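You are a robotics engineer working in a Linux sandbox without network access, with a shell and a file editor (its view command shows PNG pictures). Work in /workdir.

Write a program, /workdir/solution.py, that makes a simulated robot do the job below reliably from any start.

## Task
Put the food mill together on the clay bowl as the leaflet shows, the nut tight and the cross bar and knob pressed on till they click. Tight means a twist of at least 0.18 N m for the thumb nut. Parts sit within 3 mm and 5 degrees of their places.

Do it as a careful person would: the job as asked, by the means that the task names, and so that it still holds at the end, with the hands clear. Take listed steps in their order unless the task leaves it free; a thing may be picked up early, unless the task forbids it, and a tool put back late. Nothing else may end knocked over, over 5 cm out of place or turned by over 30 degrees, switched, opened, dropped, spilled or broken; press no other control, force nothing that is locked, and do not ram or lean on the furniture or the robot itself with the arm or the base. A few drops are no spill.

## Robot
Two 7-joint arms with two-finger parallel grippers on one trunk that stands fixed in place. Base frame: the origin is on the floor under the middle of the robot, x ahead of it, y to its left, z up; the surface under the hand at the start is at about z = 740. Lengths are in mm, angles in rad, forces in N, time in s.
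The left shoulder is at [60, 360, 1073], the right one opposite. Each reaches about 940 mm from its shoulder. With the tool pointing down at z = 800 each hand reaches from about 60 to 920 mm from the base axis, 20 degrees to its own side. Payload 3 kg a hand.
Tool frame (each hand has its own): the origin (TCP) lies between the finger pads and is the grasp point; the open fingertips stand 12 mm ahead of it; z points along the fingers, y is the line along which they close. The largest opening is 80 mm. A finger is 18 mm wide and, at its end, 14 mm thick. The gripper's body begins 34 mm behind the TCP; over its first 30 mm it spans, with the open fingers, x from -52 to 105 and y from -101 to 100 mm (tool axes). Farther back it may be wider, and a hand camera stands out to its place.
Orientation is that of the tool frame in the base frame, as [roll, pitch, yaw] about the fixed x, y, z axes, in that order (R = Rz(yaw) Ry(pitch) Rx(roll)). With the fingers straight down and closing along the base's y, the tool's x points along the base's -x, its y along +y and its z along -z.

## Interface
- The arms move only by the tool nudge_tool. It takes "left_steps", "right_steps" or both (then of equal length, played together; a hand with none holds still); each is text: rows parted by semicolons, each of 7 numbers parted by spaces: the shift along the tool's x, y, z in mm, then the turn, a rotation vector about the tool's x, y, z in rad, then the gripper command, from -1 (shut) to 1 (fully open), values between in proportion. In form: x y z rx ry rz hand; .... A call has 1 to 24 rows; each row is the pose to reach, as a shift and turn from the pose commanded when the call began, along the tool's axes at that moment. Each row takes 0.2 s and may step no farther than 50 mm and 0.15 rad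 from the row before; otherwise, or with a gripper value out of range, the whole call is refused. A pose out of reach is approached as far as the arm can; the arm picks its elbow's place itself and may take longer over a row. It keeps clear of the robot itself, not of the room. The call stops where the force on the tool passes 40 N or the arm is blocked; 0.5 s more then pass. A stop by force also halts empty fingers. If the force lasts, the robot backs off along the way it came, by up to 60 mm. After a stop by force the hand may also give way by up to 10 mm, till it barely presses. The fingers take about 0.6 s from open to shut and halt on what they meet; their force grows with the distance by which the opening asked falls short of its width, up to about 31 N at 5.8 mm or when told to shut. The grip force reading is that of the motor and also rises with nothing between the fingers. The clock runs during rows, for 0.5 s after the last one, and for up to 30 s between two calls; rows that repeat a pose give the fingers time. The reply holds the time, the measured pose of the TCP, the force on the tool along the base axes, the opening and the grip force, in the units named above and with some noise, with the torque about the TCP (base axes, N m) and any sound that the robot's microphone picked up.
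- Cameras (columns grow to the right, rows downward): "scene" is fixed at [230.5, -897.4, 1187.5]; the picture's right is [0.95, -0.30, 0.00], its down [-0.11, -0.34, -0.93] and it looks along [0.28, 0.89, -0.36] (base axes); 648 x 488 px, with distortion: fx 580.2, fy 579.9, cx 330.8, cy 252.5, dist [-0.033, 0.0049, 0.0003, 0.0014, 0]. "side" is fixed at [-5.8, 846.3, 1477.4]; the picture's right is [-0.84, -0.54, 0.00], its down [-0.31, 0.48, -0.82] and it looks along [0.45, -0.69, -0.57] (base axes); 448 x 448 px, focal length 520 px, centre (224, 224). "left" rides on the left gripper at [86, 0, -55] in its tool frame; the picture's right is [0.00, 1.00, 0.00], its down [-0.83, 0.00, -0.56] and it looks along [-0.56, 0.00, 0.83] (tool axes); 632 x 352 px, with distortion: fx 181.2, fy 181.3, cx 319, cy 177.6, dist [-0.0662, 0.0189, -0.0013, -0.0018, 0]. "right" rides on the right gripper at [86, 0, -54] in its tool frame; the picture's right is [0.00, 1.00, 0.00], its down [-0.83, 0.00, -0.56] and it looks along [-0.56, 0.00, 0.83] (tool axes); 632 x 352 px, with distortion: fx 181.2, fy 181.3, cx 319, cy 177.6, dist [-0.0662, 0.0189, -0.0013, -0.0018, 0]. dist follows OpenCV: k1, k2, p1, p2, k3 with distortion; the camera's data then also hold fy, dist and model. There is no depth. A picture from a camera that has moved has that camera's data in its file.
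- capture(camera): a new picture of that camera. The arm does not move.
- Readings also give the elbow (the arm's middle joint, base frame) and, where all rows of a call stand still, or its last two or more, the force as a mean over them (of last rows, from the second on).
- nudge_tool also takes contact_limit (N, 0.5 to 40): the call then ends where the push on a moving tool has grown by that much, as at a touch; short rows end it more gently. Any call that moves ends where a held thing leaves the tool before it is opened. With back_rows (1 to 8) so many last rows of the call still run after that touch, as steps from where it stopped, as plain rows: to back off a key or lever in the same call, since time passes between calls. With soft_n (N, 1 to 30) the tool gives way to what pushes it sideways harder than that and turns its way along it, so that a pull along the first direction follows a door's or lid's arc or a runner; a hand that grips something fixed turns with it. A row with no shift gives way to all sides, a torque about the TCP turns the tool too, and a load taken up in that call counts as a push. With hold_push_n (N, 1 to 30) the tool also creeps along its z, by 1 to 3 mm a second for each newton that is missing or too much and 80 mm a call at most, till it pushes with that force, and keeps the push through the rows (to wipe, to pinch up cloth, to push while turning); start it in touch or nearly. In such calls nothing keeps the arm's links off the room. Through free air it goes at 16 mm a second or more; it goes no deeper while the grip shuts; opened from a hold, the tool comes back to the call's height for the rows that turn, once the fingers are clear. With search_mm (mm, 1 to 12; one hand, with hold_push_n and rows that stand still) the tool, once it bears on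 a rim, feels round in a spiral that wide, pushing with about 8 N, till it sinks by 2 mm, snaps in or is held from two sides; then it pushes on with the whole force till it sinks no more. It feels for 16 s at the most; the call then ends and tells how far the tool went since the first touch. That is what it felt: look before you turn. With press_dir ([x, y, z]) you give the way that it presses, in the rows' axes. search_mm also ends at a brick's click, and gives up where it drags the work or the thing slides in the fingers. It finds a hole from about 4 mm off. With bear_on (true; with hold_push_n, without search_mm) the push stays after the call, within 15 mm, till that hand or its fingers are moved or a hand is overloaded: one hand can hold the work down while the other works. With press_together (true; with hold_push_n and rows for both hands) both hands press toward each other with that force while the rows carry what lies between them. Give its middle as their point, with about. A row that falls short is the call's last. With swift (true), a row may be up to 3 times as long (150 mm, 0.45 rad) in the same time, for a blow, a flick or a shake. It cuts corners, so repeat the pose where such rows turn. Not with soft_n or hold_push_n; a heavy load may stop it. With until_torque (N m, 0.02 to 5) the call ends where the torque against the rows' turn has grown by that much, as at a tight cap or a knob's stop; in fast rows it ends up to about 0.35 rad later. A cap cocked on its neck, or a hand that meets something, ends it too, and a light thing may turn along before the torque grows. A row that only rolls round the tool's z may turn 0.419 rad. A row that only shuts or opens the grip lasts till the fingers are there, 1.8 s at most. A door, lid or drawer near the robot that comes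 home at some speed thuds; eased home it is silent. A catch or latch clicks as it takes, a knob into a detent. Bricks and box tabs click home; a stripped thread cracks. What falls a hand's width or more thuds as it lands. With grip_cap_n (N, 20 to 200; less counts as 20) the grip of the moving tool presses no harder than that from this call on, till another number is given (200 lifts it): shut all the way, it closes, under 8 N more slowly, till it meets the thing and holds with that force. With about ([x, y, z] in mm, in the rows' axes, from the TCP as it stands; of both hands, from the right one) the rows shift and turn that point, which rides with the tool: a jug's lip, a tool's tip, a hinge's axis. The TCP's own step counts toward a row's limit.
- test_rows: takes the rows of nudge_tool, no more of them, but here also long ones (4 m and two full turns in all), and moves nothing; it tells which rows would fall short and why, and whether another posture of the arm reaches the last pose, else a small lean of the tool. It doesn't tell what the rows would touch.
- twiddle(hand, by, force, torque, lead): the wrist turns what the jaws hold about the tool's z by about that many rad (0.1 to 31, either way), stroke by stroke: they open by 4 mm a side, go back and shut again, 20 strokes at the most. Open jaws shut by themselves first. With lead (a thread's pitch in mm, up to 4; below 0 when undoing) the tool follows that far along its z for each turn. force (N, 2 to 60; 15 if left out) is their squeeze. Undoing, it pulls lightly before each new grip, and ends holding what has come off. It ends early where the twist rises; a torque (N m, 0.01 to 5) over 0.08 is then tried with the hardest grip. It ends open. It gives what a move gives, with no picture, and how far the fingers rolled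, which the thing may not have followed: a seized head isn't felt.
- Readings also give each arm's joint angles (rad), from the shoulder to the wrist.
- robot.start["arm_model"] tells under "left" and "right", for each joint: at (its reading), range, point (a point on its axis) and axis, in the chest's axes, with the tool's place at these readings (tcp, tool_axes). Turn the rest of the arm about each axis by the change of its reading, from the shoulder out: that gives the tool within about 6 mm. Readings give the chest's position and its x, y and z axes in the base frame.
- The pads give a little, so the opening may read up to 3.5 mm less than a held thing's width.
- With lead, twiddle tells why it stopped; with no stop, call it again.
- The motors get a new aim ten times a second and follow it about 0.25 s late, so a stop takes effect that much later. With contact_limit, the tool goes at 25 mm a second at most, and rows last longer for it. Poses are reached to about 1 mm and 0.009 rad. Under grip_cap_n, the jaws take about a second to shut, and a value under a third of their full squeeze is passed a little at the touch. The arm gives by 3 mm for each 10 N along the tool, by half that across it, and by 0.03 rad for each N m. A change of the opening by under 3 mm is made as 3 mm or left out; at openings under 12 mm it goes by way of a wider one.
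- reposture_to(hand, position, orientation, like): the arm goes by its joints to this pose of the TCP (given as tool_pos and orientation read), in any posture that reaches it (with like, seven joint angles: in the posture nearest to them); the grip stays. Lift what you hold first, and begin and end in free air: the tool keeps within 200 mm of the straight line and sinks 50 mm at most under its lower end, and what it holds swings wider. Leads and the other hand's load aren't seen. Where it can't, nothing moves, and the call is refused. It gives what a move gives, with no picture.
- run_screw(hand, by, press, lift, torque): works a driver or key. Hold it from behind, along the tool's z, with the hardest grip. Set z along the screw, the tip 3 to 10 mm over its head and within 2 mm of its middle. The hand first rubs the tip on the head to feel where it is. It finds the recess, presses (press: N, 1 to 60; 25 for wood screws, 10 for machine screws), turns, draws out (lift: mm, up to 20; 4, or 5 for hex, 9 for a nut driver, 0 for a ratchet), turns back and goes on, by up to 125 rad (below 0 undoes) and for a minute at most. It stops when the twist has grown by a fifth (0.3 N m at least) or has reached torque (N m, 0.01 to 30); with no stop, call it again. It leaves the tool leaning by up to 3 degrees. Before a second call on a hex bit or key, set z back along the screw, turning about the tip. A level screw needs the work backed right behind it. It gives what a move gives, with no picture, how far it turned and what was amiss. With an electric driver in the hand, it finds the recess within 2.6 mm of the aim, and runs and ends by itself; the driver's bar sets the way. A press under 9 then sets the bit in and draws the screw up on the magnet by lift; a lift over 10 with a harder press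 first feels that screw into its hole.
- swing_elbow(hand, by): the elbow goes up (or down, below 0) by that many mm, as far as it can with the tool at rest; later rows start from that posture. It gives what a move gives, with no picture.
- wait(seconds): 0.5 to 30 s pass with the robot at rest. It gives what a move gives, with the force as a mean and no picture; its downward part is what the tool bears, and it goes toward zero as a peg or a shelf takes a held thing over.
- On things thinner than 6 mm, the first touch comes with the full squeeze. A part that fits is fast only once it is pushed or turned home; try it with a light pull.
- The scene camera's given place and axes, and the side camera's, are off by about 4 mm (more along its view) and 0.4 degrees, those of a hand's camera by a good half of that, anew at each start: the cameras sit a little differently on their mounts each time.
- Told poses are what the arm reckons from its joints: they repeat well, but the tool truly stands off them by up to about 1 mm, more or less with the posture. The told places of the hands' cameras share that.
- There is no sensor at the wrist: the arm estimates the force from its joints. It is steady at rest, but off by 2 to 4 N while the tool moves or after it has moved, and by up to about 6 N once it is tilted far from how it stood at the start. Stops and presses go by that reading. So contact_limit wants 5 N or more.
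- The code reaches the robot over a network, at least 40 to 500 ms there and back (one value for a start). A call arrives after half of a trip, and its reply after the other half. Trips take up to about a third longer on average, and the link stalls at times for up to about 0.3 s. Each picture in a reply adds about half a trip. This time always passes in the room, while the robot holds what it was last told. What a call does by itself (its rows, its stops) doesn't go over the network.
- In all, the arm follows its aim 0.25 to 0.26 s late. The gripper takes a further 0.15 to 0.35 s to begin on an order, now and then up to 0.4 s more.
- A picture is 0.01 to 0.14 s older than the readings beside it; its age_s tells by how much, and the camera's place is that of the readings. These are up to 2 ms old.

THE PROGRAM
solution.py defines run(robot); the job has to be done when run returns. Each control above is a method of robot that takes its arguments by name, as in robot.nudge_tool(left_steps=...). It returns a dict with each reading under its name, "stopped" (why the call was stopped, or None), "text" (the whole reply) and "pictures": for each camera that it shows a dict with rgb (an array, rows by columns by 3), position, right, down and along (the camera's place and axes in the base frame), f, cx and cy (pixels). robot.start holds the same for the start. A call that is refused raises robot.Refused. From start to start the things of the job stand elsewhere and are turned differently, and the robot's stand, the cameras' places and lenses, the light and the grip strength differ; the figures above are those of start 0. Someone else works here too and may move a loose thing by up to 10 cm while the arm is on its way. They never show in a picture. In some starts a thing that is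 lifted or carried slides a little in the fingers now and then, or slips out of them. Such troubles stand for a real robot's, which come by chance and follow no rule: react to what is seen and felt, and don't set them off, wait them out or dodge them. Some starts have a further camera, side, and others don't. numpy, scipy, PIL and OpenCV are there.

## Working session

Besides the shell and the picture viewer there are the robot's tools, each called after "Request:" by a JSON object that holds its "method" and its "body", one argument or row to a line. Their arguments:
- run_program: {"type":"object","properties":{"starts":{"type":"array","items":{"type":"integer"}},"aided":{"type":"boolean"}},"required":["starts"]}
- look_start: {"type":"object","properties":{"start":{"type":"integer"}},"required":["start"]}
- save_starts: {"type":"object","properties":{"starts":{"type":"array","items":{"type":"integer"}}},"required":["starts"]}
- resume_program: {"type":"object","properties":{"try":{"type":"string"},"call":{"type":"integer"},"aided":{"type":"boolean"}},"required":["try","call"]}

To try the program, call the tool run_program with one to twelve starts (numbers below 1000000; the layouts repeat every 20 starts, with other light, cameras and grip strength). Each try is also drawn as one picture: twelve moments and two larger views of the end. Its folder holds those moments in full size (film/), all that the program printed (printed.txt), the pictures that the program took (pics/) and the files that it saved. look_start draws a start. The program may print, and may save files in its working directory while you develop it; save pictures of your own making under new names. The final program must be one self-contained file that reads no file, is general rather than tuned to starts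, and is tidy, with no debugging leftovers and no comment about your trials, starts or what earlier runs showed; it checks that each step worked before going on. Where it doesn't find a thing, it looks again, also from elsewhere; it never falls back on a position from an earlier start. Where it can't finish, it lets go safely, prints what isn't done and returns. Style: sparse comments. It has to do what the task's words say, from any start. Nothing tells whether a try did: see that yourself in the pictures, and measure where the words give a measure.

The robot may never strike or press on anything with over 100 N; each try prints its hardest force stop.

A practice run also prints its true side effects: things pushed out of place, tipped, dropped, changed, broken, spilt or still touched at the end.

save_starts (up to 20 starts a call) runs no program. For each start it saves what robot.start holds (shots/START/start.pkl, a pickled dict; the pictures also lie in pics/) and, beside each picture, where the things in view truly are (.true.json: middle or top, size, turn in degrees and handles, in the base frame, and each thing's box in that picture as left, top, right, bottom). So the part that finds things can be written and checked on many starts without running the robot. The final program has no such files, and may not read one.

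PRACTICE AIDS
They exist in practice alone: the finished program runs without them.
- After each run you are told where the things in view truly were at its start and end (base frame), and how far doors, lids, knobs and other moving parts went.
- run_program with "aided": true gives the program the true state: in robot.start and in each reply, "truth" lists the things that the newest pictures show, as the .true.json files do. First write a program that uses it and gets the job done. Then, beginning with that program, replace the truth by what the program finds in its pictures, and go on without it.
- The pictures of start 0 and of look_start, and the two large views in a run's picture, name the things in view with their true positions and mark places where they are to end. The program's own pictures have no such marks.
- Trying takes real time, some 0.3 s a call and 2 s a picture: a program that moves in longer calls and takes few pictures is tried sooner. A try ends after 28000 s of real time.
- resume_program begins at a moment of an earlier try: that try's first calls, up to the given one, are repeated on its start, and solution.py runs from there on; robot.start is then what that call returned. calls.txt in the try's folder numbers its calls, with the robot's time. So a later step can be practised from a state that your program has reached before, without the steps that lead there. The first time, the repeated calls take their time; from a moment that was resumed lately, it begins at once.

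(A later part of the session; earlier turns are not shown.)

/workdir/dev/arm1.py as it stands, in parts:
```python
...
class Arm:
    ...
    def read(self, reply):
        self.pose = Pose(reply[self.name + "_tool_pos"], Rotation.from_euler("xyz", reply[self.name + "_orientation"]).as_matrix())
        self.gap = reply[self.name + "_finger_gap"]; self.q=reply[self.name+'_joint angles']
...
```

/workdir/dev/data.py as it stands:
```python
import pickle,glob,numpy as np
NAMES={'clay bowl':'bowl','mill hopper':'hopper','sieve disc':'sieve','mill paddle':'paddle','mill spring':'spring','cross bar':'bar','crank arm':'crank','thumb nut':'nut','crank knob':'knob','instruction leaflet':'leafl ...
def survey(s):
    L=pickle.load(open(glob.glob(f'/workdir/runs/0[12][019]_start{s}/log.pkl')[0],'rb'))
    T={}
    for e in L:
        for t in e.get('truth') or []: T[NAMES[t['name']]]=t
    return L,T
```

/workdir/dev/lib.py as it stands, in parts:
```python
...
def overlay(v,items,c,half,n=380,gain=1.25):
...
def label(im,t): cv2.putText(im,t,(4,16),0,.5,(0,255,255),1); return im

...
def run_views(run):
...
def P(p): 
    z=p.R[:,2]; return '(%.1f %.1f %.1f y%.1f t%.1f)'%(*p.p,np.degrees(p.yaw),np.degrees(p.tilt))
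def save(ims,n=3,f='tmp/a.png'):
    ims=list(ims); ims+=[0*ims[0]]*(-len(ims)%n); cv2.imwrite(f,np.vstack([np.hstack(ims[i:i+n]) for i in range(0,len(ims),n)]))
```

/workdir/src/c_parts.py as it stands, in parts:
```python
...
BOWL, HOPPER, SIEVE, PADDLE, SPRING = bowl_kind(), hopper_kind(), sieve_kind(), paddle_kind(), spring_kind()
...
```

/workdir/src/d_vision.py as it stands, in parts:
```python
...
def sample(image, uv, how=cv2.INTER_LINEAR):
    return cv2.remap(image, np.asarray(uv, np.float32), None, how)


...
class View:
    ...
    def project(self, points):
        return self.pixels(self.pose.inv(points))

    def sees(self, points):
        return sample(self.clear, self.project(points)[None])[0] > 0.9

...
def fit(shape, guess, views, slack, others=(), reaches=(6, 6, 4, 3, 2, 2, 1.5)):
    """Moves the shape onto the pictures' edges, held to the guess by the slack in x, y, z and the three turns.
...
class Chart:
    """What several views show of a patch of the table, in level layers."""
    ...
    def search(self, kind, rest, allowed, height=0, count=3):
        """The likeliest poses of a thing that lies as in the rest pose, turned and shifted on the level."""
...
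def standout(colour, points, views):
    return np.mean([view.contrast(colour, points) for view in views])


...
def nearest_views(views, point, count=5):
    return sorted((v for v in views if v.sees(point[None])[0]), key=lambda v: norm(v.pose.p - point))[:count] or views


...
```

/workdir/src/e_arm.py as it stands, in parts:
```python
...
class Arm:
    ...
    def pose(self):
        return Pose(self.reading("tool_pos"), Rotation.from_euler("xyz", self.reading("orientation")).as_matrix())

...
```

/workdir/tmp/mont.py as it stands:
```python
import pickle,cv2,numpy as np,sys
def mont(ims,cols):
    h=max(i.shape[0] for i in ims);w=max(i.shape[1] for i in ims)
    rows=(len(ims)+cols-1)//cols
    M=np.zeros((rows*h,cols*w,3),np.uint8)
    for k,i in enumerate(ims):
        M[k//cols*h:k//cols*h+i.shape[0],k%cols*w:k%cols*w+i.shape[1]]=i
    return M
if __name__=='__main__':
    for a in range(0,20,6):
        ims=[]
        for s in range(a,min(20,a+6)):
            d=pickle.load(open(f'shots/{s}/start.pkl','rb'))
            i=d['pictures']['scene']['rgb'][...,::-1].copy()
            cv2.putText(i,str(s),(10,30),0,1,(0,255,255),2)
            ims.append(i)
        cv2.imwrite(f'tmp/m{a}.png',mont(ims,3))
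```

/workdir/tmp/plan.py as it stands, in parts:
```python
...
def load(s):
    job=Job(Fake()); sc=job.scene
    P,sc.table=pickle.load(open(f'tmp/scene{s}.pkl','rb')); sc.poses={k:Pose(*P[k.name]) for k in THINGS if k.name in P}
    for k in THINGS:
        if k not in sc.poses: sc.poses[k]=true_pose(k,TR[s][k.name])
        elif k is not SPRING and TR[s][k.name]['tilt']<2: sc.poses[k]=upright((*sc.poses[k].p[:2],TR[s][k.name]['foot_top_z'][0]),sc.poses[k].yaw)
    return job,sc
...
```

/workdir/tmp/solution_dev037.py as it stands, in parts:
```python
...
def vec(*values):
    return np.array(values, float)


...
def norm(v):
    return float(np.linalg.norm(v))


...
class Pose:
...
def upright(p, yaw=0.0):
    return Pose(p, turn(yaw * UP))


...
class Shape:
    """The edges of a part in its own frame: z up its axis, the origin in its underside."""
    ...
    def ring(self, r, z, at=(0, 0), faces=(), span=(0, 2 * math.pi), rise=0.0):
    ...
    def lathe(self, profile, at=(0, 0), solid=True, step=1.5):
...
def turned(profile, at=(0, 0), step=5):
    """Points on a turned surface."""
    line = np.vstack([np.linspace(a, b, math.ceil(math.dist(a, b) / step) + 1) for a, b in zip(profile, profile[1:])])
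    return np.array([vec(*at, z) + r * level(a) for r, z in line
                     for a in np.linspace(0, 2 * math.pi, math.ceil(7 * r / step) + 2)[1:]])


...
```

```bash
cd /workdir && grep -v '^      \.' runs/048_start82/log.txt | sed -n '12,200p' | grep -v 'search \(board\|leaflet\|bar\|knob\|nut\)' | cut -c1-180; tail -32 runs/048_start82/log.txt | cut -c1-260
```

```text
  43.0 #21 yaws [[19.10 255] [19.20 45] [20.70 180] [21.10 195]] 
  43.0 #22 options crank 16 [] 
  43.0 #22 relays crank 0 [[7.20 left] [7.20 left]] 
  94.6 #30 search crank 0.95 (677.9 -53.1 741.9 y95.4 t-0.6,-0.2)  TRUE(678.9 -52.6 740 y95 t0)
  96.6 #31 grasp crank (671.2 14.5 764.2 y5.4 t10.7,0.9)  TRUE(678.9 -52.6 740 y95 t0)
 104.7 #35 INJECT crank 92.62 (643.7 44.6 866.9 y-6.9 t10.7,-1.3)  TRUE(678.9 -52.6 740 y95 t0)
 106.2 #36 TROUBLE the crank slipped out of the fingers 
 106.2 #36 SLIP crank (635.7 -23.2 844.7 y83.2 t-0.6,0.0)  TRUE(678.9 -52.6 740 y95 t0)
 115.1 #43 search crank 0.97 (679.7 -50.8 740.2 y94.4 t-0.5,0.3)  TRUE(680.9 -48.6 740 y95 t0)
 115.1 #43 yaws [[18.20 255] [18.90 45] [20.40 180] [20.80 195]] 
 115.1 #44 options crank 22 [] 
 115.1 #44 relays crank 0 [[8.60 left] [8.60 left]] 
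 155.0 #51 search crank 0.95 (679.5 -49.7 742.0 y94.9 t-0.8,-0.2)  TRUE(680.9 -48.6 740 y95 t0)
 159.0 #54 grasp crank (673.3 18.0 764.2 y4.9 t10.5,0.8)  TRUE(680.9 -48.6 740 y95 t0)
 172.8 #60 hold crank (-0.8 -68.0 22.7 y-90.0 t0.0,-0.0) [0.90 (-0.8 -67.6 23.4 y-89.7 t-0.1,-0.1)] [0.92 (-0.9 -67.6 23.5 y-89.6 t-0.1,-0.1)] 
 179.9 #64 yaws [[11.80 90] [12.10 75] [12.40 105] [13.00 60]] 
 179.9 #65 options hopper 27 [[2.80 left] [3.00 left]] 
 223.7 #73 search hopper 1.06 (711.2 286.9 740.1 y-162.6 t0.2,0.3)  TRUE(710.4 288.4 740 y-163 t0)
 228.8 #77 grasp hopper (714.7 209.0 797.5 y2.4 t1.2,-22.3)  TRUE(710.4 288.4 740 y-163 t0)
 238.4 #81 INJECT hopper 134.52 (620.0 125.2 899.9 y-39.2 t-14.0,-17.8)  TRUE(710.4 288.4 740 y-163 t0)
 240.0 #82 TROUBLE the hopper slipped out of the fingers 
 240.0 #82 SLIP hopper (669.1 186.6 842.8 y155.9 t0.3,-0.3)  TRUE(710.4 288.4 740 y-163 t0)
 248.7 #89 search hopper 1.14 (640.9 220.8 740.6 y156.7 t-0.0,0.3)  TRUE(640.4 221.9 740 y157 t0)
 248.7 #89 options hopper 24 [[3.00 left] [3.10 left]] 
 256.1 #96 search hopper 1.01 (640.9 221.5 740.9 y156.7 t-0.3,0.3)  TRUE(640.4 221.9 740 y157 t0)
 260.2 #99 grasp hopper (631.4 299.5 797.4 y6.7 t-3.0,22.7)  TRUE(640.4 221.9 740 y157 t0)
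 275.7 #108 hold hopper (0.3 -49.4 83.5 y-150.0 t0.1,22.6) [0.34 (-0.4 -48.3 83.0 y-150.1 t0.1,22.8)] [0.41 (-1.9 -46.8 83.5 y-151.6 t0.2,22.8)] 
 275.7 #108 search bowl 0.98 (533.4 30.9 740.1 y-0.0 t0.0,0.2)  TRUE(533.0 32.0 740 y-88 t0)
 275.7 #108 seat hopper (533.5 31.1 791.1 y90.0 t0.0,0.0) (599.5 69.3 849.1 y-61.6 t20.1,10.9)  TRUE(420.5 -37.5 844 y92 t1)
 283.9 #111 down hopper [0.00 0.00 0.00] -0.15  TRUE(420.5 -37.5 844 y92 t1)
 290.5 #117 inspect hopper 0.72 1.58 (533.5 31.1 791.1 y90.0 t0.0,0.0) (532.9 29.2 792.1 y90.6 t-0.0,0.4)  TRUE(532.5 30.3 791 y91 t0)
 290.5 #117 options sieve 157 [[4.20 right] [4.20 right]] 
 310.2 #126 search sieve 1.05 (341.1 299.1 740.5 y0.0 t0.3,0.3)  TRUE(342.0 299.0 740 y175 t0)
 314.0 #129 grasp sieve (341.2 299.2 758.0 y0.1 t0.3,0.3)  TRUE(342.0 299.0 740 y175 t0)
 323.2 #133 INJECT sieve 137.70 (453.2 199.7 862.4 y37.3 t0.1,-0.0)  TRUE(342.0 299.0 740 y175 t0)
 324.7 #134 TROUBLE the sieve slipped out of the fingers 
 324.7 #134 SLIP sieve (454.1 200.0 845.0 y37.1 t0.1,0.1)  TRUE(342.0 299.0 740 y175 t0)
 333.0 #141 search sieve 0.56 (419.5 245.2 739.4 y-0.0 t-0.3,0.2)  TRUE(414.0 247.0 737 y-157 t16)
 333.0 #141 options sieve 101 [[4.20 right] [4.20 right]] 
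 343.8 #148 search sieve 0.43 (418.3 245.4 738.3 y0.2 t-0.6,-0.2)  TRUE(414.0 247.0 737 y-157 t16)
 348.5 #152 search sieve 0.69 (418.2 243.2 747.9 y-0.0 t-8.4,6.0)  TRUE(414.0 247.0 737 y-157 t16)
 353.7 #156 grasp sieve (415.6 245.0 766.0 y120.0 t-8.4,6.0)  TRUE(414.0 247.0 737 y-157 t16)
 356.4 #157 TROUBLE something is in the way to the sieve 
 409.8 #181 mill hopper 0.47 (532.5 28.1 791.3 y90.4 t-0.3,0.1)  TRUE(532.5 30.3 791 y91 t0)
 409.8 #181 search sieve 0.88 (416.0 241.7 753.4 y0.0 t-11.5,13.7)  TRUE(414.0 247.0 737 y-158 t16)
 409.8 #181 search paddle 0.63 (346.7 4.4 740.4 y25.0 t0.1,0.4)  TRUE(348.0 7.0 740 y25 t0)
 409.8 #181 search crank 0.42 (459.1 -99.7 742.6 y-89.3 t-12.5,2.9)  TRUE(372.3 210.6 740 y-1 t0)
 409.8 #181 search spring 0.70 (417.8 -398.0 740.0 y0.0 t-0.0,0.0)  TRUE(420.0 -395.0 740 y-95 t0)
 409.8 #181 options sieve 215 [[4.30 right] [4.30 right]] 
 451.6 #189 search sieve 1.03 (414.6 244.6 755.3 y0.1 t-8.0,13.7)  TRUE(414.0 247.0 737 y-158 t16)
 456.6 #193 grasp sieve (412.1 248.8 772.1 y-0.4 t-8.0,13.7)  TRUE(414.0 247.0 737 y-158 t16)
 473.6 #203 hold sieve (0.7 0.0 16.8 y0.0 t0.2,-0.0) [0.51 (0.6 0.3 17.1 y-0.0 t-0.4,0.1)] [0.51 (0.6 0.3 17.1 y-0.0 t-0.4,0.1)] 
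 473.6 #203 mill hopper 0.63 (532.9 29.6 791.8 y90.4 t-0.3,0.1)  TRUE(532.5 30.3 791 y91 t0)
 473.6 #203 seat sieve (532.9 29.6 794.8 y90.4 t0.0,0.0) (533.2 30.3 811.9 y90.4 t-0.1,0.6)  TRUE(532.0 29.0 889 y-67 t0)
 481.9 #208 down sieve [0.00 0.00 0.00] 18.46  TRUE(532.0 29.0 889 y-67 t0)
 486.7 #211 elbow right [253.90 -260.00 1315.90] 
 490.0 #215 mill hopper 0.42 (532.9 29.3 791.9 y90.4 t-0.4,0.3)  TRUE(532.5 30.3 791 y91 t0)
 490.0 #215 inspect sieve 0.63 0.63 (532.9 29.3 794.9 y90.4 t0.0,0.0) (533.0 30.2 794.8 y90.4 t-0.6,-0.0)  TRUE(533.0 31.0 794 y-67 t0)
 490.0 #215 options paddle 190 [[4.00 right] [4.00 right]] 
 502.0 #222 search paddle 0.66 (346.3 6.0 740.3 y25.5 t-0.2,0.5)  TRUE(348.0 7.0 740 y25 t0)
 508.3 #226 grasp paddle (346.1 6.6 804.3 y25.5 t-0.2,0.5)  TRUE(348.0 7.0 740 y25 t0)
 516.9 #230 INJECT paddle 149.27 (410.1 23.2 955.2 y46.0 t0.1,0.6)  TRUE(348.0 7.0 740 y25 t0)
 518.5 #231 TROUBLE the paddle slipped out of the fingers 
 518.5 #231 SLIP paddle (410.5 22.9 891.2 y45.9 t-0.4,0.3)  TRUE(348.0 7.0 740 y25 t0)
 526.5 #238 search paddle 0.68 (386.4 13.3 740.3 y45.5 t-0.1,0.3)  TRUE(387.0 15.0 740 y45 t0)
 526.5 #238 options paddle 114 [[4.00 right] [4.00 right]] 
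 543.9 #246 search paddle 0.61 (387.8 15.3 740.6 y45.3 t-0.2,-0.4)  TRUE(387.0 15.0 740 y45 t0)
 549.1 #249 grasp paddle (387.6 14.9 804.6 y-179.7 t-0.2,-0.4)  TRUE(387.0 15.0 740 y45 t0)
 568.5 #259 hold paddle (0.9 0.0 63.8 y135.0 t0.3,-0.0) [0.39 (0.7 -0.1 64.3 y135.0 t0.6,-0.4)] [0.39 (0.7 -0.2 64.4 y135.0 t0.8,-0.4)] 
 568.5 #259 mill hopper 0.47 (532.2 28.7 791.7 y90.2 t-0.2,0.6)  TRUE(532.5 30.3 791 y91 t0)
 568.5 #259 seat paddle (532.3 29.5 797.7 y-89.8 t0.0,0.0) (532.5 29.3 862.1 y45.2 t0.1,-0.4)  TRUE(534.0 31.0 890 y-89 t0)
 576.8 #262 down paddle [0.00 0.00 0.00] 0.03  TRUE(534.0 31.0 890 y-89 t0)
 582.8 #268 mill hopper 0.38 (532.1 29.0 791.9 y90.2 t-0.2,0.5)  TRUE(532.5 30.3 791 y91 t0)
 582.8 #268 inspect paddle 0.42 0.46 (532.2 29.8 797.9 y-89.8 t0.0,0.0) (531.8 28.2 797.8 y-89.7 t-0.3,0.6)  TRUE(533.0 30.0 797 y-89 t0)
 601.2 #277 mill hopper 0.52 (532.8 29.0 792.4 y90.4 t0.2,0.3)  TRUE(532.5 30.3 791 y91 t0)
 601.2 #277 refine paddle 0.59 (533.0 28.7 798.4 y-89.4 t0.1,0.2)  TRUE(533.0 30.0 797 y-89 t0)
 601.2 #277 off paddle [-0.18 0.34 -0.00]  TRUE(533.0 30.0 797 y-89 t0)
 601.2 #277 options spring 130 [[3.40 right] [3.40 right]] 
 616.2 #285 search spring 0.72 (419.7 -394.9 740.0 y0.0 t-0.0,0.1)  TRUE(420.0 -395.0 740 y-95 t0)
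 620.2 #288 grasp spring (421.2 -393.6 762.0 y0.0 t0.0,0.0)  TRUE(420.0 -395.0 740 y-95 t0)
 629.2 #292 INJECT spring 90.93 (512.3 -282.2 812.6 y31.4 t-0.2,0.1)  TRUE(420.0 -395.0 740 y-95 t0)
 630.9 #293 TROUBLE the spring slipped out of the fingers 
 630.9 #293 SLIP spring (511.9 -282.9 791.6 y31.3 t-0.2,0.1)  TRUE(420.0 -395.0 740 y-95 t0)
 639.3 #300 search spring 0.83 (488.5 -318.9 756.7 y103.7 t55.7,13.5)  TRUE(472.0 -322.0 747 y-81 t90)
 639.3 #300 options spring 80 [] 
 639.3 #300 relays spring 0 [[6.80 right] [6.80 right]] 
 672.6 #309 search spring 0.86 (488.0 -318.0 756.7 y102.6 t55.9,12.5)  TRUE(472.0 -322.0 747 y-81 t90)
 677.9 #313 grasp spring (480.1 -319.9 762.3 y-170.2 t20.4,3.5)  TRUE(472.0 -322.0 747 y-81 t90)
 699.3 #323 options spring 211 [[2.80 right] [2.80 right]] 
 706.4 #330 search spring 0.81 (335.0 105.3 740.0 y-120.0 t-0.0,0.0)  TRUE(339.0 103.0 775 y-120 t168)
 708.3 #331 TROUBLE the right arm did not reach its aim 
 710.5 #333 TROUBLE the right arm did not reach its aim 
 712.8 #335 TROUBLE the right arm did not reach its aim 
 715.1 #337 TROUBLE the right arm did not reach its aim 
      .  677.9 #313 r n2 (490.3 -318.3 790.3 y-170.1 t20.5,3.3) err 0.6 0.005 gap 32.0 F[0.5, -0.3, 0.2] E1330/-4  
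 677.9 #313 grasp spring (480.1 -319.9 762.3 y-170.2 t20.4,3.5)  TRUE(472.0 -322.0 747 y-81 t90)
      .  680.3 #314 r n9 (479.9 -319.8 762.4 y-170.2 t20.2,3.7) err 0.3 0.006 gap 32.0 F[-0.7, 0.2, 1.8] E1318/-5 {'contact_limit': 7} 
      .  681.8 #315 r n2 (479.9 -319.9 762.3 y-170.2 t20.2,3.7) err 0.2 0.006 gap 19.5 F[-0.8, 0.1, 1.7] E1318/-5 {'grip_cap_n': 200} 
      .  683.5 #316 r n5 (479.9 -320.4 786.7 y-170.3 t20.2,3.7) err 0.8 0.005 gap 19.5 F[-0.4, -1.7, -0.7] E1332/-4  
      .  687.8 #317 r n15 (451.2 -61.9 897.7 y166.4 t-23.7,5.9) err 0.5 0.004 gap 19.5 F[-0.9, 0.2, -1.0] E1380/3  
      .  691.7 #318 r n16 (335.5 104.9 802.8 y149.9 t-41.8,24.1) err 1.2 0.004 gap 19.5 F[-2.1, 1.6, -0.9] E1267/-5  
      .  693.1 #320 r n2 (335.3 104.8 783.2 y149.9 t-41.9,24.1) err 1.5 0.005 gap 19.5 F[-1.7, 1.4, -0.2] E1254/-5  
      .  696.2 #321 r n12 (335.1 104.9 768.1 y149.9 t-41.8,24.1) err 3.6 0.004 gap 19.5 F[-2.0, 1.4, 0.0] E1244/-5 {'contact_limit': 6} ["stopped in row 12 (right hand): the force on the tool changed by as much as was asked; the commanded pose now lies on the 
      .  697.8 #322 r n2 (335.3 104.9 768.0 y149.9 t-41.8,24.1) err 0.8 0.004 gap 32.5 F[-1.6, 1.3, -0.3] E1244/-4  
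      .  699.3 #323 r n4 (302.6 124.1 792.6 y149.9 t-41.8,24.1) err 0.8 0.004 gap 32.5 F[-2.9, -0.2, -0.4] E1253/-9  
 699.3 #323 options spring 211 [[2.80 right] [2.80 right]] 
      .  703.3 #325 r n16 (302.2 123.7 864.8 y149.8 t-41.4,24.4) err 21.3 0.805 gap 32.5 F[-2.8, 0.6, -1.2] E1296/-8  ['right hand out of reach, approached as far as the arm can: row 3 (row 3: the arm would meet the other arm; short by 1.0 mm and 0.052 rad)']
      .  704.8 #327 r n24 (302.4 123.7 864.6 y149.7 t-41.4,24.5) err 14.5 1.320 gap 32.5 F[-2.8, 0.6, -1.1] E1295/-9  ['right hand out of reach, approached as far as the arm can: row 2 (row 2: the arm would meet the other arm; short by 1.0 mm and 0.052 rad)']
      .  706.4 #329 r n16 (302.5 123.9 865.7 y149.7 t-41.5,24.4) err 12.8 0.868 gap 32.5 F[-2.5, 1.0, -1.0] E1296/-8  ['right hand out of reach, approached as far as the arm can: row 2 (row 2: the arm would meet the other arm; short by 1.0 mm and 0.052 rad)']
 706.4 #330 search spring 0.81 (335.0 105.3 740.0 y-120.0 t-0.0,0.0)  TRUE(339.0 103.0 775 y-120 t168)
      .  708.3 #331 r n23 (302.5 123.8 864.7 y149.8 t-41.5,24.4) err 20.8 1.266 gap 32.5 F[-2.6, 1.0, -1.1] E1295/-9  ['right hand out of reach, approached as far as the arm can: row 2 (row 2: the arm would meet the other arm; short by 1.0 mm and 0.052 rad)']
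 708.3 #331 TROUBLE the right arm did not reach its aim 
      .  709.6 #332 r n2 (302.6 123.8 864.8 y149.7 t-41.4,24.5) err 0.1 0.002 gap 46.3 F[-2.7, 1.1, -1.2] E1296/-8  
      .  710.5 #333 r n6 (302.6 123.8 864.8 y149.7 t-41.4,24.5) err 50.0 0.002 gap 46.3 F[-2.8, 1.0, -1.1] E1296/-8  ['right hand out of reach, approached as far as the arm can: row 1 (row 1: the arm would meet the other arm; short by 8.0 mm and 0.0 rad)']
 710.5 #333 TROUBLE the right arm did not reach its aim 
      .  711.9 #334 r n2 (302.6 123.8 864.8 y149.7 t-41.4,24.5) err 0.0 0.000 gap 60.3 F[-2.6, 1.0, -1.1] E1296/-8  
      .  712.8 #335 r n6 (302.6 123.8 864.8 y149.7 t-41.4,24.5) err 50.0 0.000 gap 60.3 F[-2.8, 1.2, -1.1] E1296/-8  ['right hand out of reach, approached as far as the arm can: row 1 (row 1: the arm would meet the other arm; short by 8.0 mm and 0.0 rad)']
 712.8 #335 TROUBLE the right arm did not reach its aim 
      .  714.2 #336 r n2 (302.6 123.8 864.8 y149.7 t-41.4,24.5) err 0.0 0.000 gap 74.4 F[-2.6, 1.0, -1.1] E1296/-8  
      .  715.1 #337 r n6 (302.6 123.8 864.8 y149.7 t-41.4,24.5) err 50.0 0.000 gap 74.4 F[-2.8, 1.1, -1.1] E1296/-8  ['right hand out of reach, approached as far as the arm can: row 1 (row 1: the arm would meet the other arm; short by 8.0 mm and 0.0 rad)']
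 715.1 #337 TROUBLE the right arm did not reach its aim 
      .  716.6 #338 r n2 (302.6 123.8 864.8 y149.7 t-41.4,24.5) err 0.0 0.000 gap 80.1 F[-2.7, 1.2, -1.1] E1296/-8  
      .  717.5 #339 r n6 (302.6 123.8 864.8 y149.7 t-41.4,24.5) err 50.0 0.000 gap 80.1 F[-2.9, 0.9, -0.9] E1296/-8  ['right hand out of reach, approached as far as the arm can: row 1 (row 1: the arm would meet the other arm; short by 8.0 mm and 0.0 rad)']
      .  721.6 #340 r n16 (462.5 -101.4 909.9 y100.8 t-7.4,37.4) err 0.8 0.007 gap 80.1 F[-1.3, 0.1, 0.3] E1354/-1  
      .  725.7 #341 r n17 (467.2 -375.3 909.4 y45.4 t16.5,16.6) err 1.2 0.003 gap 80.1 F[-0.3, -0.7, 1.3] E1387/0  
      .  729.7 #342 r n17 (359.3 -540.3 1074.1 y0.1 t9.5,-0.1) err 1.2 0.004 gap 80.1 F[-0.2, 0.0, 0.5] E1385/-3  
```

```bash
cd /workdir && grep -v '^      \.' runs/048_start83/log.txt | grep 'paddle' | cut -c1-180
```

```text
  41.5 #21 search paddle 0.72 (751.6 -50.4 741.2 y11.2 t-0.1,-0.5)  TRUE(752.0 -49.0 740 y-170 t0)
 185.9 #96 options paddle 73 [[5.20 left] [5.30 left]] 
 197.2 #104 search paddle 0.96 (751.9 -49.3 739.5 y10.0 t0.0,-0.0)  TRUE(752.0 -49.0 740 y-170 t0)
 203.0 #108 grasp paddle (751.9 -49.3 803.9 y145.0 t-9.3,6.5)  TRUE(752.0 -49.0 740 y-170 t0)
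 212.7 #112 INJECT paddle 175.90 (724.0 40.5 959.6 y-173.8 t-11.0,-1.1)  TRUE(752.0 -49.0 740 y-170 t0)
 214.3 #113 TROUBLE the paddle slipped out of the fingers 
 214.3 #113 SLIP paddle (723.9 39.9 895.8 y51.1 t0.3,0.3)  TRUE(752.0 -49.0 740 y-170 t0)
 218.9 #118 inspect paddle 0.14 -0.03 (700.1 130.1 797.5 y104.7 t0.0,0.0) (698.9 131.5 792.1 y107.6 t-1.0,-2.0)  TRUE(844.0 0.0 683 y25 t116)
 225.6 #124 inspect paddle 0.14 -0.09 (700.1 130.0 797.6 y104.7 t0.0,0.0) (699.5 133.3 791.6 y111.3 t-2.0,-3.4)  TRUE(844.0 0.0 683 y25 t116)
 275.6 #146 search paddle 0.37 (661.0 459.4 736.3 y111.7 t0.1,-0.0)  TRUE(844.0 0.0 683 y25 t116)
 353.3 #170 search paddle 0.36 (661.6 452.9 736.5 y142.6 t-0.3,-0.3)  TRUE(844.0 0.0 683 y25 t116)
 353.3 #170 TROUBLE the paddle was not found 
 420.8 #192 search paddle 0.38 (662.6 459.5 736.5 y111.6 t0.3,0.2)  TRUE(844.0 0.0 683 y25 t116)
 489.7 #214 search paddle 0.36 (662.5 459.4 736.5 y119.1 t0.0,0.2)  TRUE(844.0 0.0 683 y25 t116)
 568.2 #237 search paddle 0.40 (859.0 38.1 782.3 y46.5 t17.1,48.8)  TRUE(844.0 0.0 683 y25 t116)
 568.2 #237 TROUBLE the paddle was not found 
 638.2 #259 search paddle 0.37 (662.2 459.5 737.2 y111.6 t0.1,0.2)  TRUE(844.0 0.0 683 y25 t116)
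 709.0 #281 search paddle 0.36 (661.9 459.1 736.6 y112.5 t-0.0,-0.1)  TRUE(844.0 0.0 683 y25 t116)
 787.1 #303 search paddle 0.35 (662.5 453.6 738.3 y163.6 t-0.3,-0.1)  TRUE(844.0 0.0 683 y25 t116)
 787.1 #303 TROUBLE the paddle was not found 
 856.8 #325 search paddle 0.38 (662.0 459.3 737.1 y118.3 t0.1,0.1)  TRUE(844.0 0.0 683 y25 t116)
 923.6 #347 search paddle 0.37 (662.2 459.9 737.0 y111.1 t0.1,0.2)  TRUE(844.0 0.0 683 y25 t116)
1002.9 #371 search paddle 0.35 (661.3 453.3 737.3 y128.2 t-0.6,-0.2)  TRUE(844.0 0.0 683 y25 t116)
1002.9 #371 TROUBLE the paddle was not found 
```

```bash
cd /workdir && grep -v '^      \.' runs/048_start83/log.txt | sed -n '12,45p' | cut -c1-180; grep -h 'inspect sieve' runs/0[34]*/log.txt | awk '{print $5,$6,$(NF-4),$(NF-3),$(NF-2),$NF}' | sort -k2 -n | tr '\n' ';'
```

```text
  41.5 #21 yaws [[13.10 285] [13.50 270] [15.20 225] [15.90 255]] 
  41.5 #22 options hopper 6 [[3.60 left] [3.70 left]] 
  88.2 #29 search hopper 0.90 (944.1 435.9 739.6 y-6.9 t0.0,-0.1)  TRUE(945.2 436.2 740 y-7 t0)
  93.0 #33 grasp hopper (872.2 405.2 796.6 y-66.9 t-20.7,-8.9)  TRUE(945.2 436.2 740 y-7 t0)
 101.4 #37 INJECT hopper 113.11 (799.2 309.8 899.3 y-90.8 t-22.5,0.0)  TRUE(945.2 436.2 740 y-7 t0)
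 103.2 #38 TROUBLE the hopper slipped out of the fingers 
 103.2 #38 SLIP hopper (877.0 308.8 842.5 y-30.8 t0.1,-0.3)  TRUE(945.2 436.2 740 y-7 t0)
 116.2 #46 search hopper 1.06 (882.0 372.8 739.5 y-15.6 t-0.4,-0.2)  TRUE(882.7 373.9 740 y-16 t0)
 116.2 #46 options hopper 8 [[3.30 left] [3.40 left]] 
 125.7 #53 search hopper 1.05 (882.1 373.7 739.4 y-15.8 t-0.0,-0.0)  TRUE(882.7 373.9 740 y-16 t0)
 130.5 #57 grasp hopper (813.8 335.5 796.4 y-60.8 t-19.7,-11.0)  TRUE(882.7 373.9 740 y-16 t0)
 144.8 #66 hold hopper (1.0 49.4 83.4 y-45.0 t0.1,-22.6) [0.57 (1.0 48.7 83.7 y-44.9 t0.3,-22.9)] [0.57 (1.0 48.7 83.7 y-44.9 t0.3,-22.9)] 
 144.8 #66 search bowl 0.98 (699.5 130.6 739.5 y-0.0 t0.0,-0.2)  TRUE(700.0 130.0 740 y-90 t0)
 144.8 #66 seat hopper (699.6 130.3 790.5 y-75.0 t0.0,0.0) (631.6 168.8 847.9 y-119.9 t-19.7,11.6)  TRUE(810.1 63.0 845 y-75 t1)
 154.2 #70 down hopper [0.00 0.00 0.00] 1.04  TRUE(810.1 63.0 845 y-75 t1)
 160.4 #76 inspect hopper 0.70 1.58 (699.6 130.3 790.5 y-75.0 t0.0,0.0) (700.0 130.0 791.4 y-75.3 t0.1,-0.4)  TRUE(700.1 130.0 791 y-75 t0)
 160.4 #76 options sieve 99 [[4.10 left] [4.10 left]] 
 167.4 #83 search sieve 1.09 (654.2 341.0 740.3 y-0.0 t0.2,0.1)  TRUE(655.0 341.0 740 y-85 t0)
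 170.7 #86 grasp sieve (654.3 341.0 757.8 y-105.0 t0.2,0.1)  TRUE(655.0 341.0 740 y-85 t0)
 179.7 #90 INJECT sieve 181.16 (678.3 174.6 915.0 y-131.7 t0.3,-0.5)  TRUE(655.0 341.0 740 y-85 t0)
 181.1 #91 TROUBLE the sieve slipped out of the fingers 
 181.1 #91 SLIP sieve (677.8 174.7 896.9 y-26.7 t0.2,-0.4)  TRUE(655.0 341.0 740 y-85 t0)
 185.9 #96 mill hopper 0.66 (699.8 128.8 791.3 y-75.5 t-0.1,0.0)  TRUE(700.1 129.0 791 y-75 t0)
 185.9 #96 inspect sieve 0.53 0.52 (699.8 128.8 794.3 y-30.5 t0.0,0.0) (700.5 129.9 794.1 y-30.5 t-0.0,0.4)  TRUE(665.0 462.0 740 y-127 t0)
 185.9 #96 options paddle 73 [[5.20 left] [5.30 left]] 
 197.2 #104 search paddle 0.96 (751.9 -49.3 739.5 y10.0 t0.0,-0.0)  TRUE(752.0 -49.0 740 y-170 t0)
 203.0 #108 grasp paddle (751.9 -49.3 803.9 y145.0 t-9.3,6.5)  TRUE(752.0 -49.0 740 y-170 t0)
 212.7 #112 INJECT paddle 175.90 (724.0 40.5 959.6 y-173.8 t-11.0,-1.1)  TRUE(752.0 -49.0 740 y-170 t0)
 214.3 #113 TROUBLE the paddle slipped out of the fingers 
 214.3 #113 SLIP paddle (723.9 39.9 895.8 y51.1 t0.3,0.3)  TRUE(752.0 -49.0 740 y-170 t0)
 218.9 #118 mill hopper 0.72 (699.4 128.9 791.5 y-75.3 t0.1,-0.1)  TRUE(700.1 129.0 791 y-75 t0)
 218.9 #118 inspect paddle 0.14 -0.03 (700.1 130.1 797.5 y104.7 t0.0,0.0) (698.9 131.5 792.1 y107.6 t-1.0,-2.0)  TRUE(844.0 0.0 683 y25 t116)
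 225.6 #124 mill hopper 0.70 (699.3 128.8 791.6 y-75.3 t0.1,0.0)  TRUE(700.1 129.0 791 y-75 t0)
 225.6 #124 inspect paddle 0.14 -0.09 (700.1 130.0 797.6 y104.7 t0.0,0.0) (699.5 133.3 791.6 y111.3 t-2.0,-3.4)  TRUE(844.0 0.0 683 y25 t116)
0.21 -0.08 TRUE(385.0 316.0 716 t160);0.21 -0.04 TRUE(385.0 317.0 716 t160);0.64 0.47 TRUE(671.0 135.0 794 t0);0.62 0.49 TRUE(572.0 41.0 794 t0);0.55 0.51 TRUE(524.0 184.0 794 t0);0.53 0.52 TRUE(665.0 462.0 740 t0);0.70 0.58 TRUE(550.0 23.0 794 t0);0.71 0.62 TRUE(688.0 174.0 794 t0);0.63 0.63 TRUE(456.0 -5.0 794 t0);0.63 0.63 TRUE(533.0 31.0 794 t0);0.64 0.64 TRUE(578.0 40.0 794 t0);0.66 0.64 TRUE(462.0 96.0 794 t0);0.69 0.65 TRUE(638.0 18.0 794 t0);0.66 0.66 TRUE(463.0 96.0 794 t0);0.68 0.68 TRUE(455.0 -4.0 794 t0);0.68 0.68 TRUE(534.0 32.0 794 t0);0.68 0.68 TRUE(768.0 63.0 794 t0);0.69 0.69 TRUE(532.0 156.0 794 t0);0.69 0.69 TRUE(670.0 137.0 794 t0);0.70 0.70 TRUE(534.0 32.0 794 t0);0.70 0.70 TRUE(581.0 37.0 794 t0);0.71 0.71 TRUE(590.0 162.0 794 t0);0.71 0.71 TRUE(609.0 221.0 794 t0);0.71 0.71 TRUE(638.0 17.0 794 t0);0.72 0.72 TRUE(494.0 220.0 794 t0);0.72 0.72 TRUE(534.0 34.0 794 t0);0.72 0.72 TRUE(572.0 40.0 794 t0);0.72 0.72 TRUE(573.0 88.0 794 t0);0.72 0.72 TRUE(589.0 161.0 794 t0);0.72 0.72 TRUE(690.0 176.0 794 t0);0.72 0.72 TRUE(699.0 130.0 794 t0);0.72 0.72 TRUE(770.0 58.0 794 t0);0.77 0.72 TRUE(638.0 17.0 794 t0);0.73 0.73 TRUE(574.0 90.0 794 t0);0.74 0.74 TRUE(523.0 184.0 794 t0);0.74 0.74 TRUE(524.0 186.0 794 t0);0.74 0.74 TRUE(637.0 17.0 794 t0);0.75 0.75 TRUE(550.0 130.0 794 t0);0.75 0.75 TRUE(692.0 174.0 794 t0);0.76 0.76 TRUE(509.0 88.0 794 t0);0.78 0.78 TRUE(637.0 16.0 794 t0);0.80 0.80 TRUE(690.0 176.0 794 t0);0.83 0.83 TRUE(659.0 136.0 794 t0);
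```

```bash
cd /workdir && cat > tmp/v5.py <<'EOF'
exec(open('/workdir/dev/lib.py').read())
V=run_views('048_start83'); ims=[]
for v in V:
    if 88<=v['n']<=96: ims.append(label(overlay(v['v'],[],(700,130,800),110),str(v['n'])))
c=vec(844,0,760)
S=sorted([v for v in V if 124<v['n']<=170 and v['v'].sees(c[None])[0]],key=lambda v:norm(v['v'].pose.p-c))[:6]
ims+=[label(overlay(v['v'],[],c,110),str(v['n'])) for v in S]
save(ims)
EOF
python3 tmp/v5.py
```

```text
(no output)
```

View /workdir/tmp/a.png

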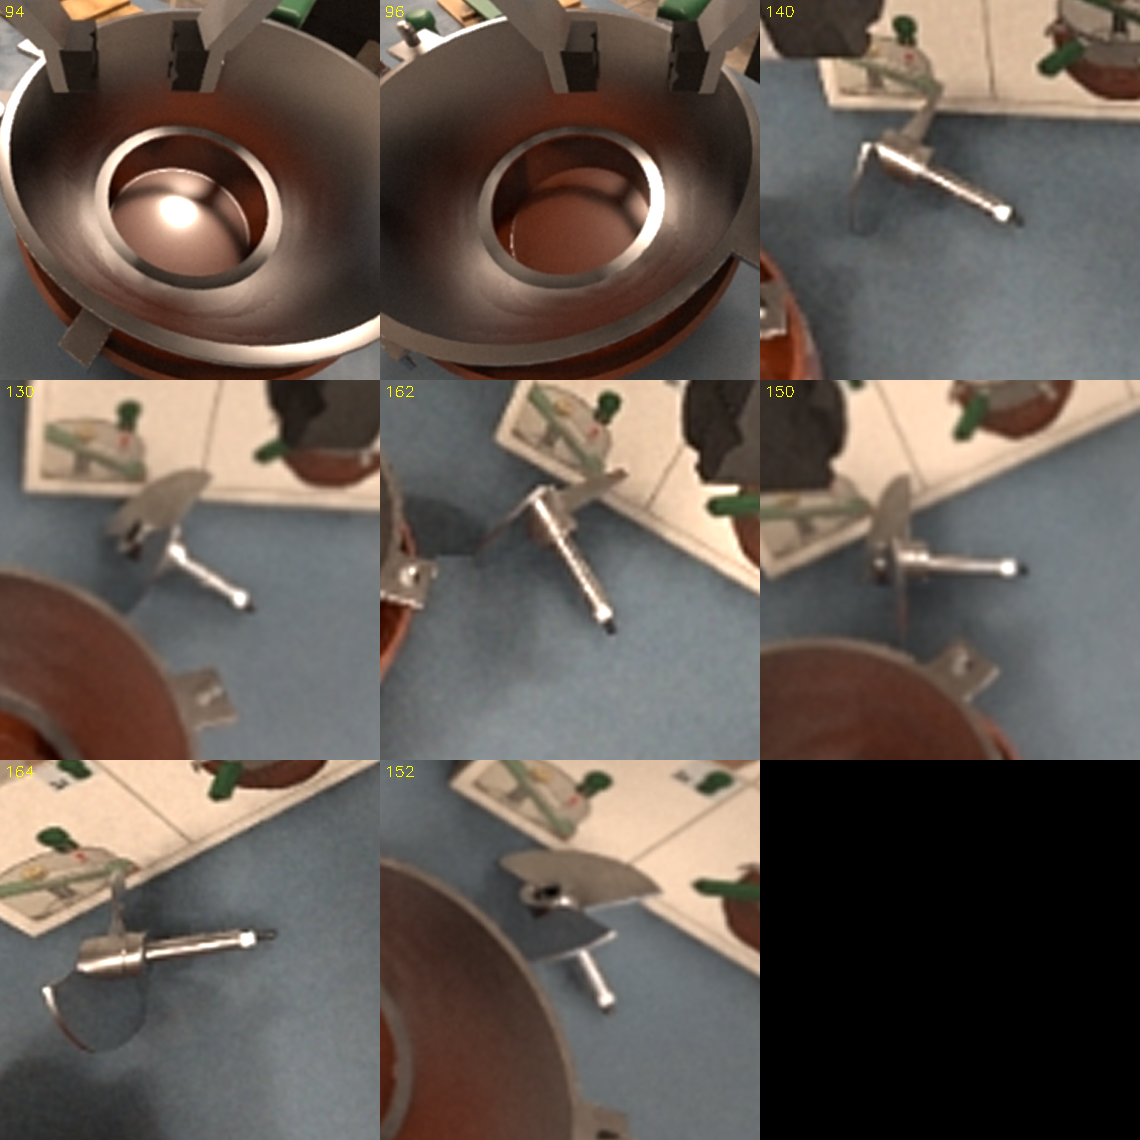

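```bash
cd /workdir && cat > tmp/v6.py <<'EOF'
exec(open('/workdir/dev/lib.py').read())
import os
BOSS=Shape().lathe([(6, 3), (6, 18)]).ring(6, 18.5).ring(3.9, 21)
for d in sorted(glob.glob('runs/0[34]*/log.pkl')):
    run=d.split('/')[1]
    try: L=pickle.load(open(d,'rb'))
    except Exception: continue
    N=[e for e in L if isinstance(e,dict) and e.get('tag')=='note' and e['a'][:2]==['inspect','sieve']]
    if not N: continue
    V=run_views(run)
    for e in N:
        vs=[v for v in V if v['n']<=e['n']][-2:]; pose=Pose(*e['a'][-1]); W=[v['v'] for v in vs]
        s,p=fit(BOSS,pose,W,(1,1,1,.01,.01,.01),reaches=(3,2,1.5))
        pts=pose(turned([(10,2),(40,2)]))
        clay=np.mean([sample(v.colours[...,5].copy(),v.project(pts)[None])[0][v.sees(pts)].mean() for v in W])
        print(run,'sup %.2f rating %.2f boss %.2f clay %.2f'%(e['a'][2],e['a'][3],s,clay),vs[-1]['T'].get('sieve',{}).get('centre'),flush=True)
EOF
python3 tmp/v6.py; du -sh runs; df -h . | tail -1
```

```text
031_start0 sup 0.66 rating 0.64 boss 0.30 clay 0.00 [462.0, 96.0, 805.0]
031_start16 sup 0.70 rating 0.58 boss 0.50 clay 0.00 [550.0, 23.0, 805.0]
031_start26 sup 0.77 rating 0.72 boss 0.62 clay 0.00 [638.0, 17.0, 805.0]
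031_start33 sup 0.64 rating 0.47 boss 0.48 clay 0.00 [671.0, 135.0, 805.0]
031_start35 sup 0.62 rating 0.49 boss 0.51 clay 0.00 [572.0, 41.0, 805.0]
032_start26 sup 0.74 rating 0.74 boss 0.58 clay 0.00 [637.0, 17.0, 805.0]
032_start42 sup 0.70 rating 0.70 boss 0.60 clay 0.00 [534.0, 32.0, 805.0]
032_start46 sup 0.78 rating 0.78 boss 0.61 clay 0.00 [637.0, 16.0, 805.0]
032_start47 sup 0.72 rating 0.72 boss 0.51 clay 0.00 [770.0, 58.0, 805.0]
032_start57 sup 0.71 rating 0.71 boss 0.38 clay 0.00 [590.0, 162.0, 805.0]
033_start42 sup 0.68 rating 0.68 boss 0.46 clay 0.00 [534.0, 32.0, 805.0]
033_start44 sup 0.80 rating 0.80 boss 0.50 clay 0.00 [690.0, 176.0, 805.0]
033_start49 sup 0.69 rating 0.69 boss 0.62 clay 0.00 [532.0, 156.0, 805.0]
033_start55 sup 0.72 rating 0.72 boss 0.55 clay 0.00 [572.0, 40.0, 805.0]
033_start57 sup 0.72 rating 0.72 boss 0.47 clay 0.00 [589.0, 161.0, 805.0]
037_start43 sup 0.72 rating 0.72 boss 0.59 clay 0.00 [699.0, 130.0, 805.0]
037_start45 sup 0.73 rating 0.73 boss 0.57 clay 0.00 [574.0, 90.0, 805.0]
037_start48 sup 0.64 rating 0.64 boss 0.52 clay 0.00 [578.0, 40.0, 805.0]
037_start50 sup 0.71 rating 0.71 boss 0.60 clay 0.00 [609.0, 221.0, 805.0]
037_start51 sup 0.76 rating 0.76 boss 0.59 clay 0.00 [509.0, 88.0, 805.0]
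038_start52 sup 0.75 rating 0.75 boss 0.60 clay 0.00 [550.0, 130.0, 805.0]
038_start53 sup 0.69 rating 0.69 boss 0.67 clay 0.00 [670.0, 137.0, 805.0]
038_start54 sup 0.68 rating 0.68 boss 0.60 clay 0.00 [455.0, -4.0, 805.0]
038_start58 sup 0.72 rating 0.72 boss 0.55 clay 0.00 [494.0, 220.0, 805.0]
038_start59 sup 0.83 rating 0.83 boss 0.64 clay 0.00 [659.0, 136.0, 805.0]
039_start54 sup 0.63 rating 0.63 boss 0.54 clay 0.00 [456.0, -5.0, 805.0]
039_start60 sup 0.66 rating 0.66 boss 0.25 clay 0.00 [463.0, 96.0, 805.0]
039_start61 sup 0.74 rating 0.74 boss 0.42 clay 0.00 [523.0, 184.0, 805.0]
039_start62 sup 0.72 rating 0.72 boss 0.57 clay 0.00 [534.0, 34.0, 805.0]
039_start64 sup 0.72 rating 0.72 boss 0.40 clay 0.00 [690.0, 176.0, 805.0]
041_start65 sup 0.72 rating 0.72 boss 0.54 clay 0.00 [573.0, 88.0, 805.0]
041_start66 sup 0.71 rating 0.71 boss 0.58 clay 0.00 [638.0, 17.0, 805.0]
041_start67 sup 0.68 rating 0.68 boss 0.64 clay 0.00 [768.0, 63.0, 805.0]
041_start68 sup 0.70 rating 0.70 boss 0.44 clay 0.00 [581.0, 37.0, 805.0]
048_start80 sup 0.21 rating -0.04 boss 0.01 clay 0.93 [385.0, 317.0, 751.0]
048_start80 sup 0.21 rating -0.08 boss 0.00 clay 0.86 [385.0, 316.0, 751.0]
048_start81 sup 0.74 rating 0.74 boss 0.45 clay 0.00 [524.0, 186.0, 805.0]
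048_start82 sup 0.63 rating 0.63 boss 0.34 clay 0.00 [533.0, 31.0, 805.0]
048_start83 sup 0.53 rating 0.52 boss 0.16 clay 0.49 [665.0, 462.0, 750.0]
048_start84 sup 0.75 rating 0.75 boss 0.51 clay 0.00 [692.0, 174.0, 805.0]
6.8G	runs
/dev/vda        252G  8.4G   73G  11% /
```

```bash
cd /workdir && cat > tmp/v7.py <<'EOF'
exec(open('/workdir/dev/lib.py').read())
V=run_views('048_start83'); c=vec(844,0,762)
for lo,hi in ((124,146),(146,170)):
    W=[v['v'] for v in V if lo<v['n']<=hi]
    print([v['T'].get('paddle') for v in V if lo<v['n']<=hi][:2])
    chart=Chart(W,c[:2]-160,c[:2]+160); al=np.ones(chart.size,bool)
    NV=nearest_views(W,c); print([round(norm(v.pose.p-c)) for v in NV])
    for sc_,g in chart.search(PADDLE,PADDLE.rests[1],al,0,5):
        for sl in (PADDLE.slack,(5,5,5,.15,.15,.1)):
            s,p=fit(PADDLE.shape,g,NV,sl); print('%.2f'%sc_,P(g),g(PADDLE.middle),'->',P(p),'%.2f %.2f'%(s,standout('steel',p(PADDLE.patch),NV)))
best=(0,None)
rng=np.random.default_rng(0)
for yaw in np.radians(range(0,360,15)):
  for k in range(3):
    g=upright((*(c[:2]+rng.normal(0,12,2)),0),yaw)@PADDLE.rests[1]
    s,p=fit(PADDLE.shape,g,NV,(8,8,2,.03,.03,.2),reaches=(10,8,6,4,3,2,1.5))
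    if s>best[0]: best=(s,p)
s,p=best; print(s,P(p),p(PADDLE.middle),standout('steel',p(PADDLE.patch),NV),p.R[2])
save([overlay(v,[(PADDLE.shape,p)],c,80) for v in NV])
EOF
python3 tmp/v7.py
```

```text
[{'name': 'mill paddle', 'centre': [844.0, 0.0, 762.0], 'size': [100.0, 100.0, 92.0], 'yaw': 25.0, 'tilt': 116, 'foot_top_z': [683.0, 841.0]}, {'name': 'mill paddle', 'centre': [844.0, 0.0, 762.0], 'size': [100.0, 100.0, 92.0], 'yaw': 25.0, 'tilt': 116, 'foot_top_z': [683.0, 841.0]}]
[466, 468, 595, 598, 668]
0.46 (909.7 -165.4 782.2 y-60.7 t115.4) [ 906.   -124.    762.44] -> (905.7 -155.6 783.4 y-60.3 t115.4) 0.16 0.11
0.46 (909.7 -165.4 782.2 y-60.7 t115.4) [ 906.   -124.    762.44] -> (911.6 -159.1 782.9 y-65.9 t116.7) 0.17 0.14
0.38 (904.8 -115.6 782.2 y177.8 t115.4) [ 942.   -134.    762.44] -> (910.1 -115.4 784.7 y-176.4 t115.4) 0.14 0.14
0.38 (904.8 -115.6 782.2 y177.8 t115.4) [ 942.   -134.    762.44] -> (910.3 -115.2 787.2 y-176.7 t117.4) 0.14 0.13
0.37 (964.0 -109.3 782.2 y160.5 t115.4) [ 994.   -138.    762.44] -> (963.1 -112.4 779.9 y167.1 t115.5) 0.13 0.02
0.37 (964.0 -109.3 782.2 y160.5 t115.4) [ 994.   -138.    762.44] -> (965.7 -112.5 783.3 y173.0 t107.3) 0.14 0.03
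0.37 (966.7 -120.2 782.2 y138.8 t115.4) [ 984.   -158.    762.44] -> (967.7 -118.0 780.7 y151.7 t115.6) 0.15 0.02
0.37 (966.7 -120.2 782.2 y138.8 t115.4) [ 984.   -158.    762.44] -> (967.3 -106.0 779.1 y140.0 t103.8) 0.21 0.02
0.36 (917.0 -120.4 782.2 y73.7 t115.4) [ 890.   -152.    762.44] -> (927.0 -117.7 784.7 y69.9 t115.4) 0.09 0.15
0.36 (917.0 -120.4 782.2 y73.7 t115.4) [ 890.   -152.    762.44] -> (919.6 -116.5 791.8 y74.9 t123.0) 0.11 0.13
[{'name': 'mill paddle', 'centre': [844.0, 0.0, 762.0], 'size': [100.0, 100.0, 92.0], 'yaw': 25.0, 'tilt': 116, 'foot_top_z': [683.0, 841.0]}, {'name': 'mill paddle', 'centre': [844.0, 0.0, 762.0], 'size': [100.0, 100.0, 92.0], 'yaw': 25.0, 'tilt': 116, 'foot_top_z': [683.0, 841.0]}]
[477, 479, 498, 499, 719]
0.50 (906.5 -159.5 782.2 y-65.1 t115.4) [ 906.   -118.    762.44] -> (895.7 -148.0 776.8 y-78.8 t115.5) 0.18 0.05
0.50 (906.5 -159.5 782.2 y-65.1 t115.4) [ 906.   -118.    762.44] -> (908.6 -163.7 779.0 y-83.3 t114.7) 0.16 0.12
0.42 (915.0 -126.4 782.2 y73.7 t115.4) [ 888.   -158.    762.44] -> (913.4 -126.8 781.1 y70.2 t115.5) 0.07 0.09
0.42 (915.0 -126.4 782.2 y73.7 t115.4) [ 888.   -158.    762.44] -> (912.8 -126.7 774.6 y80.3 t107.7) 0.11 0.09
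0.39 (908.8 -115.6 782.2 y177.8 t115.4) [ 946.   -134.    762.44] -> (912.7 -117.6 786.8 y-174.9 t115.3) 0.14 0.06
0.39 (908.8 -115.6 782.2 y177.8 t115.4) [ 946.   -134.    762.44] -> (911.7 -116.6 787.6 y176.2 t112.9) 0.14 0.05
0.37 (1006.2 -121.3 782.2 y39.0 t115.4) [ 966.   -132.    762.44] -> (999.1 -123.0 784.9 y37.8 t115.6) 0.14 -0.10
0.37 (1006.2 -121.3 782.2 y39.0 t115.4) [ 966.   -132.    762.44] -> (999.6 -121.2 788.0 y44.1 t120.9) 0.18 -0.10
0.37 (862.3 36.2 782.2 y91.1 t115.4) [846.    -2.   762.44] -> (859.1 38.1 782.2 y94.3 t115.5) 0.26 0.03
0.37 (862.3 36.2 782.2 y91.1 t115.4) [846.    -2.   762.44] -> (859.1 38.1 782.3 y94.1 t115.5) 0.26 0.03
0.27123173899384384 (859.1 38.2 782.2 y93.7 t115.7) [844.88  -0.8  762.32] 0.031017268 [ 0.82 -0.36 -0.43]
```

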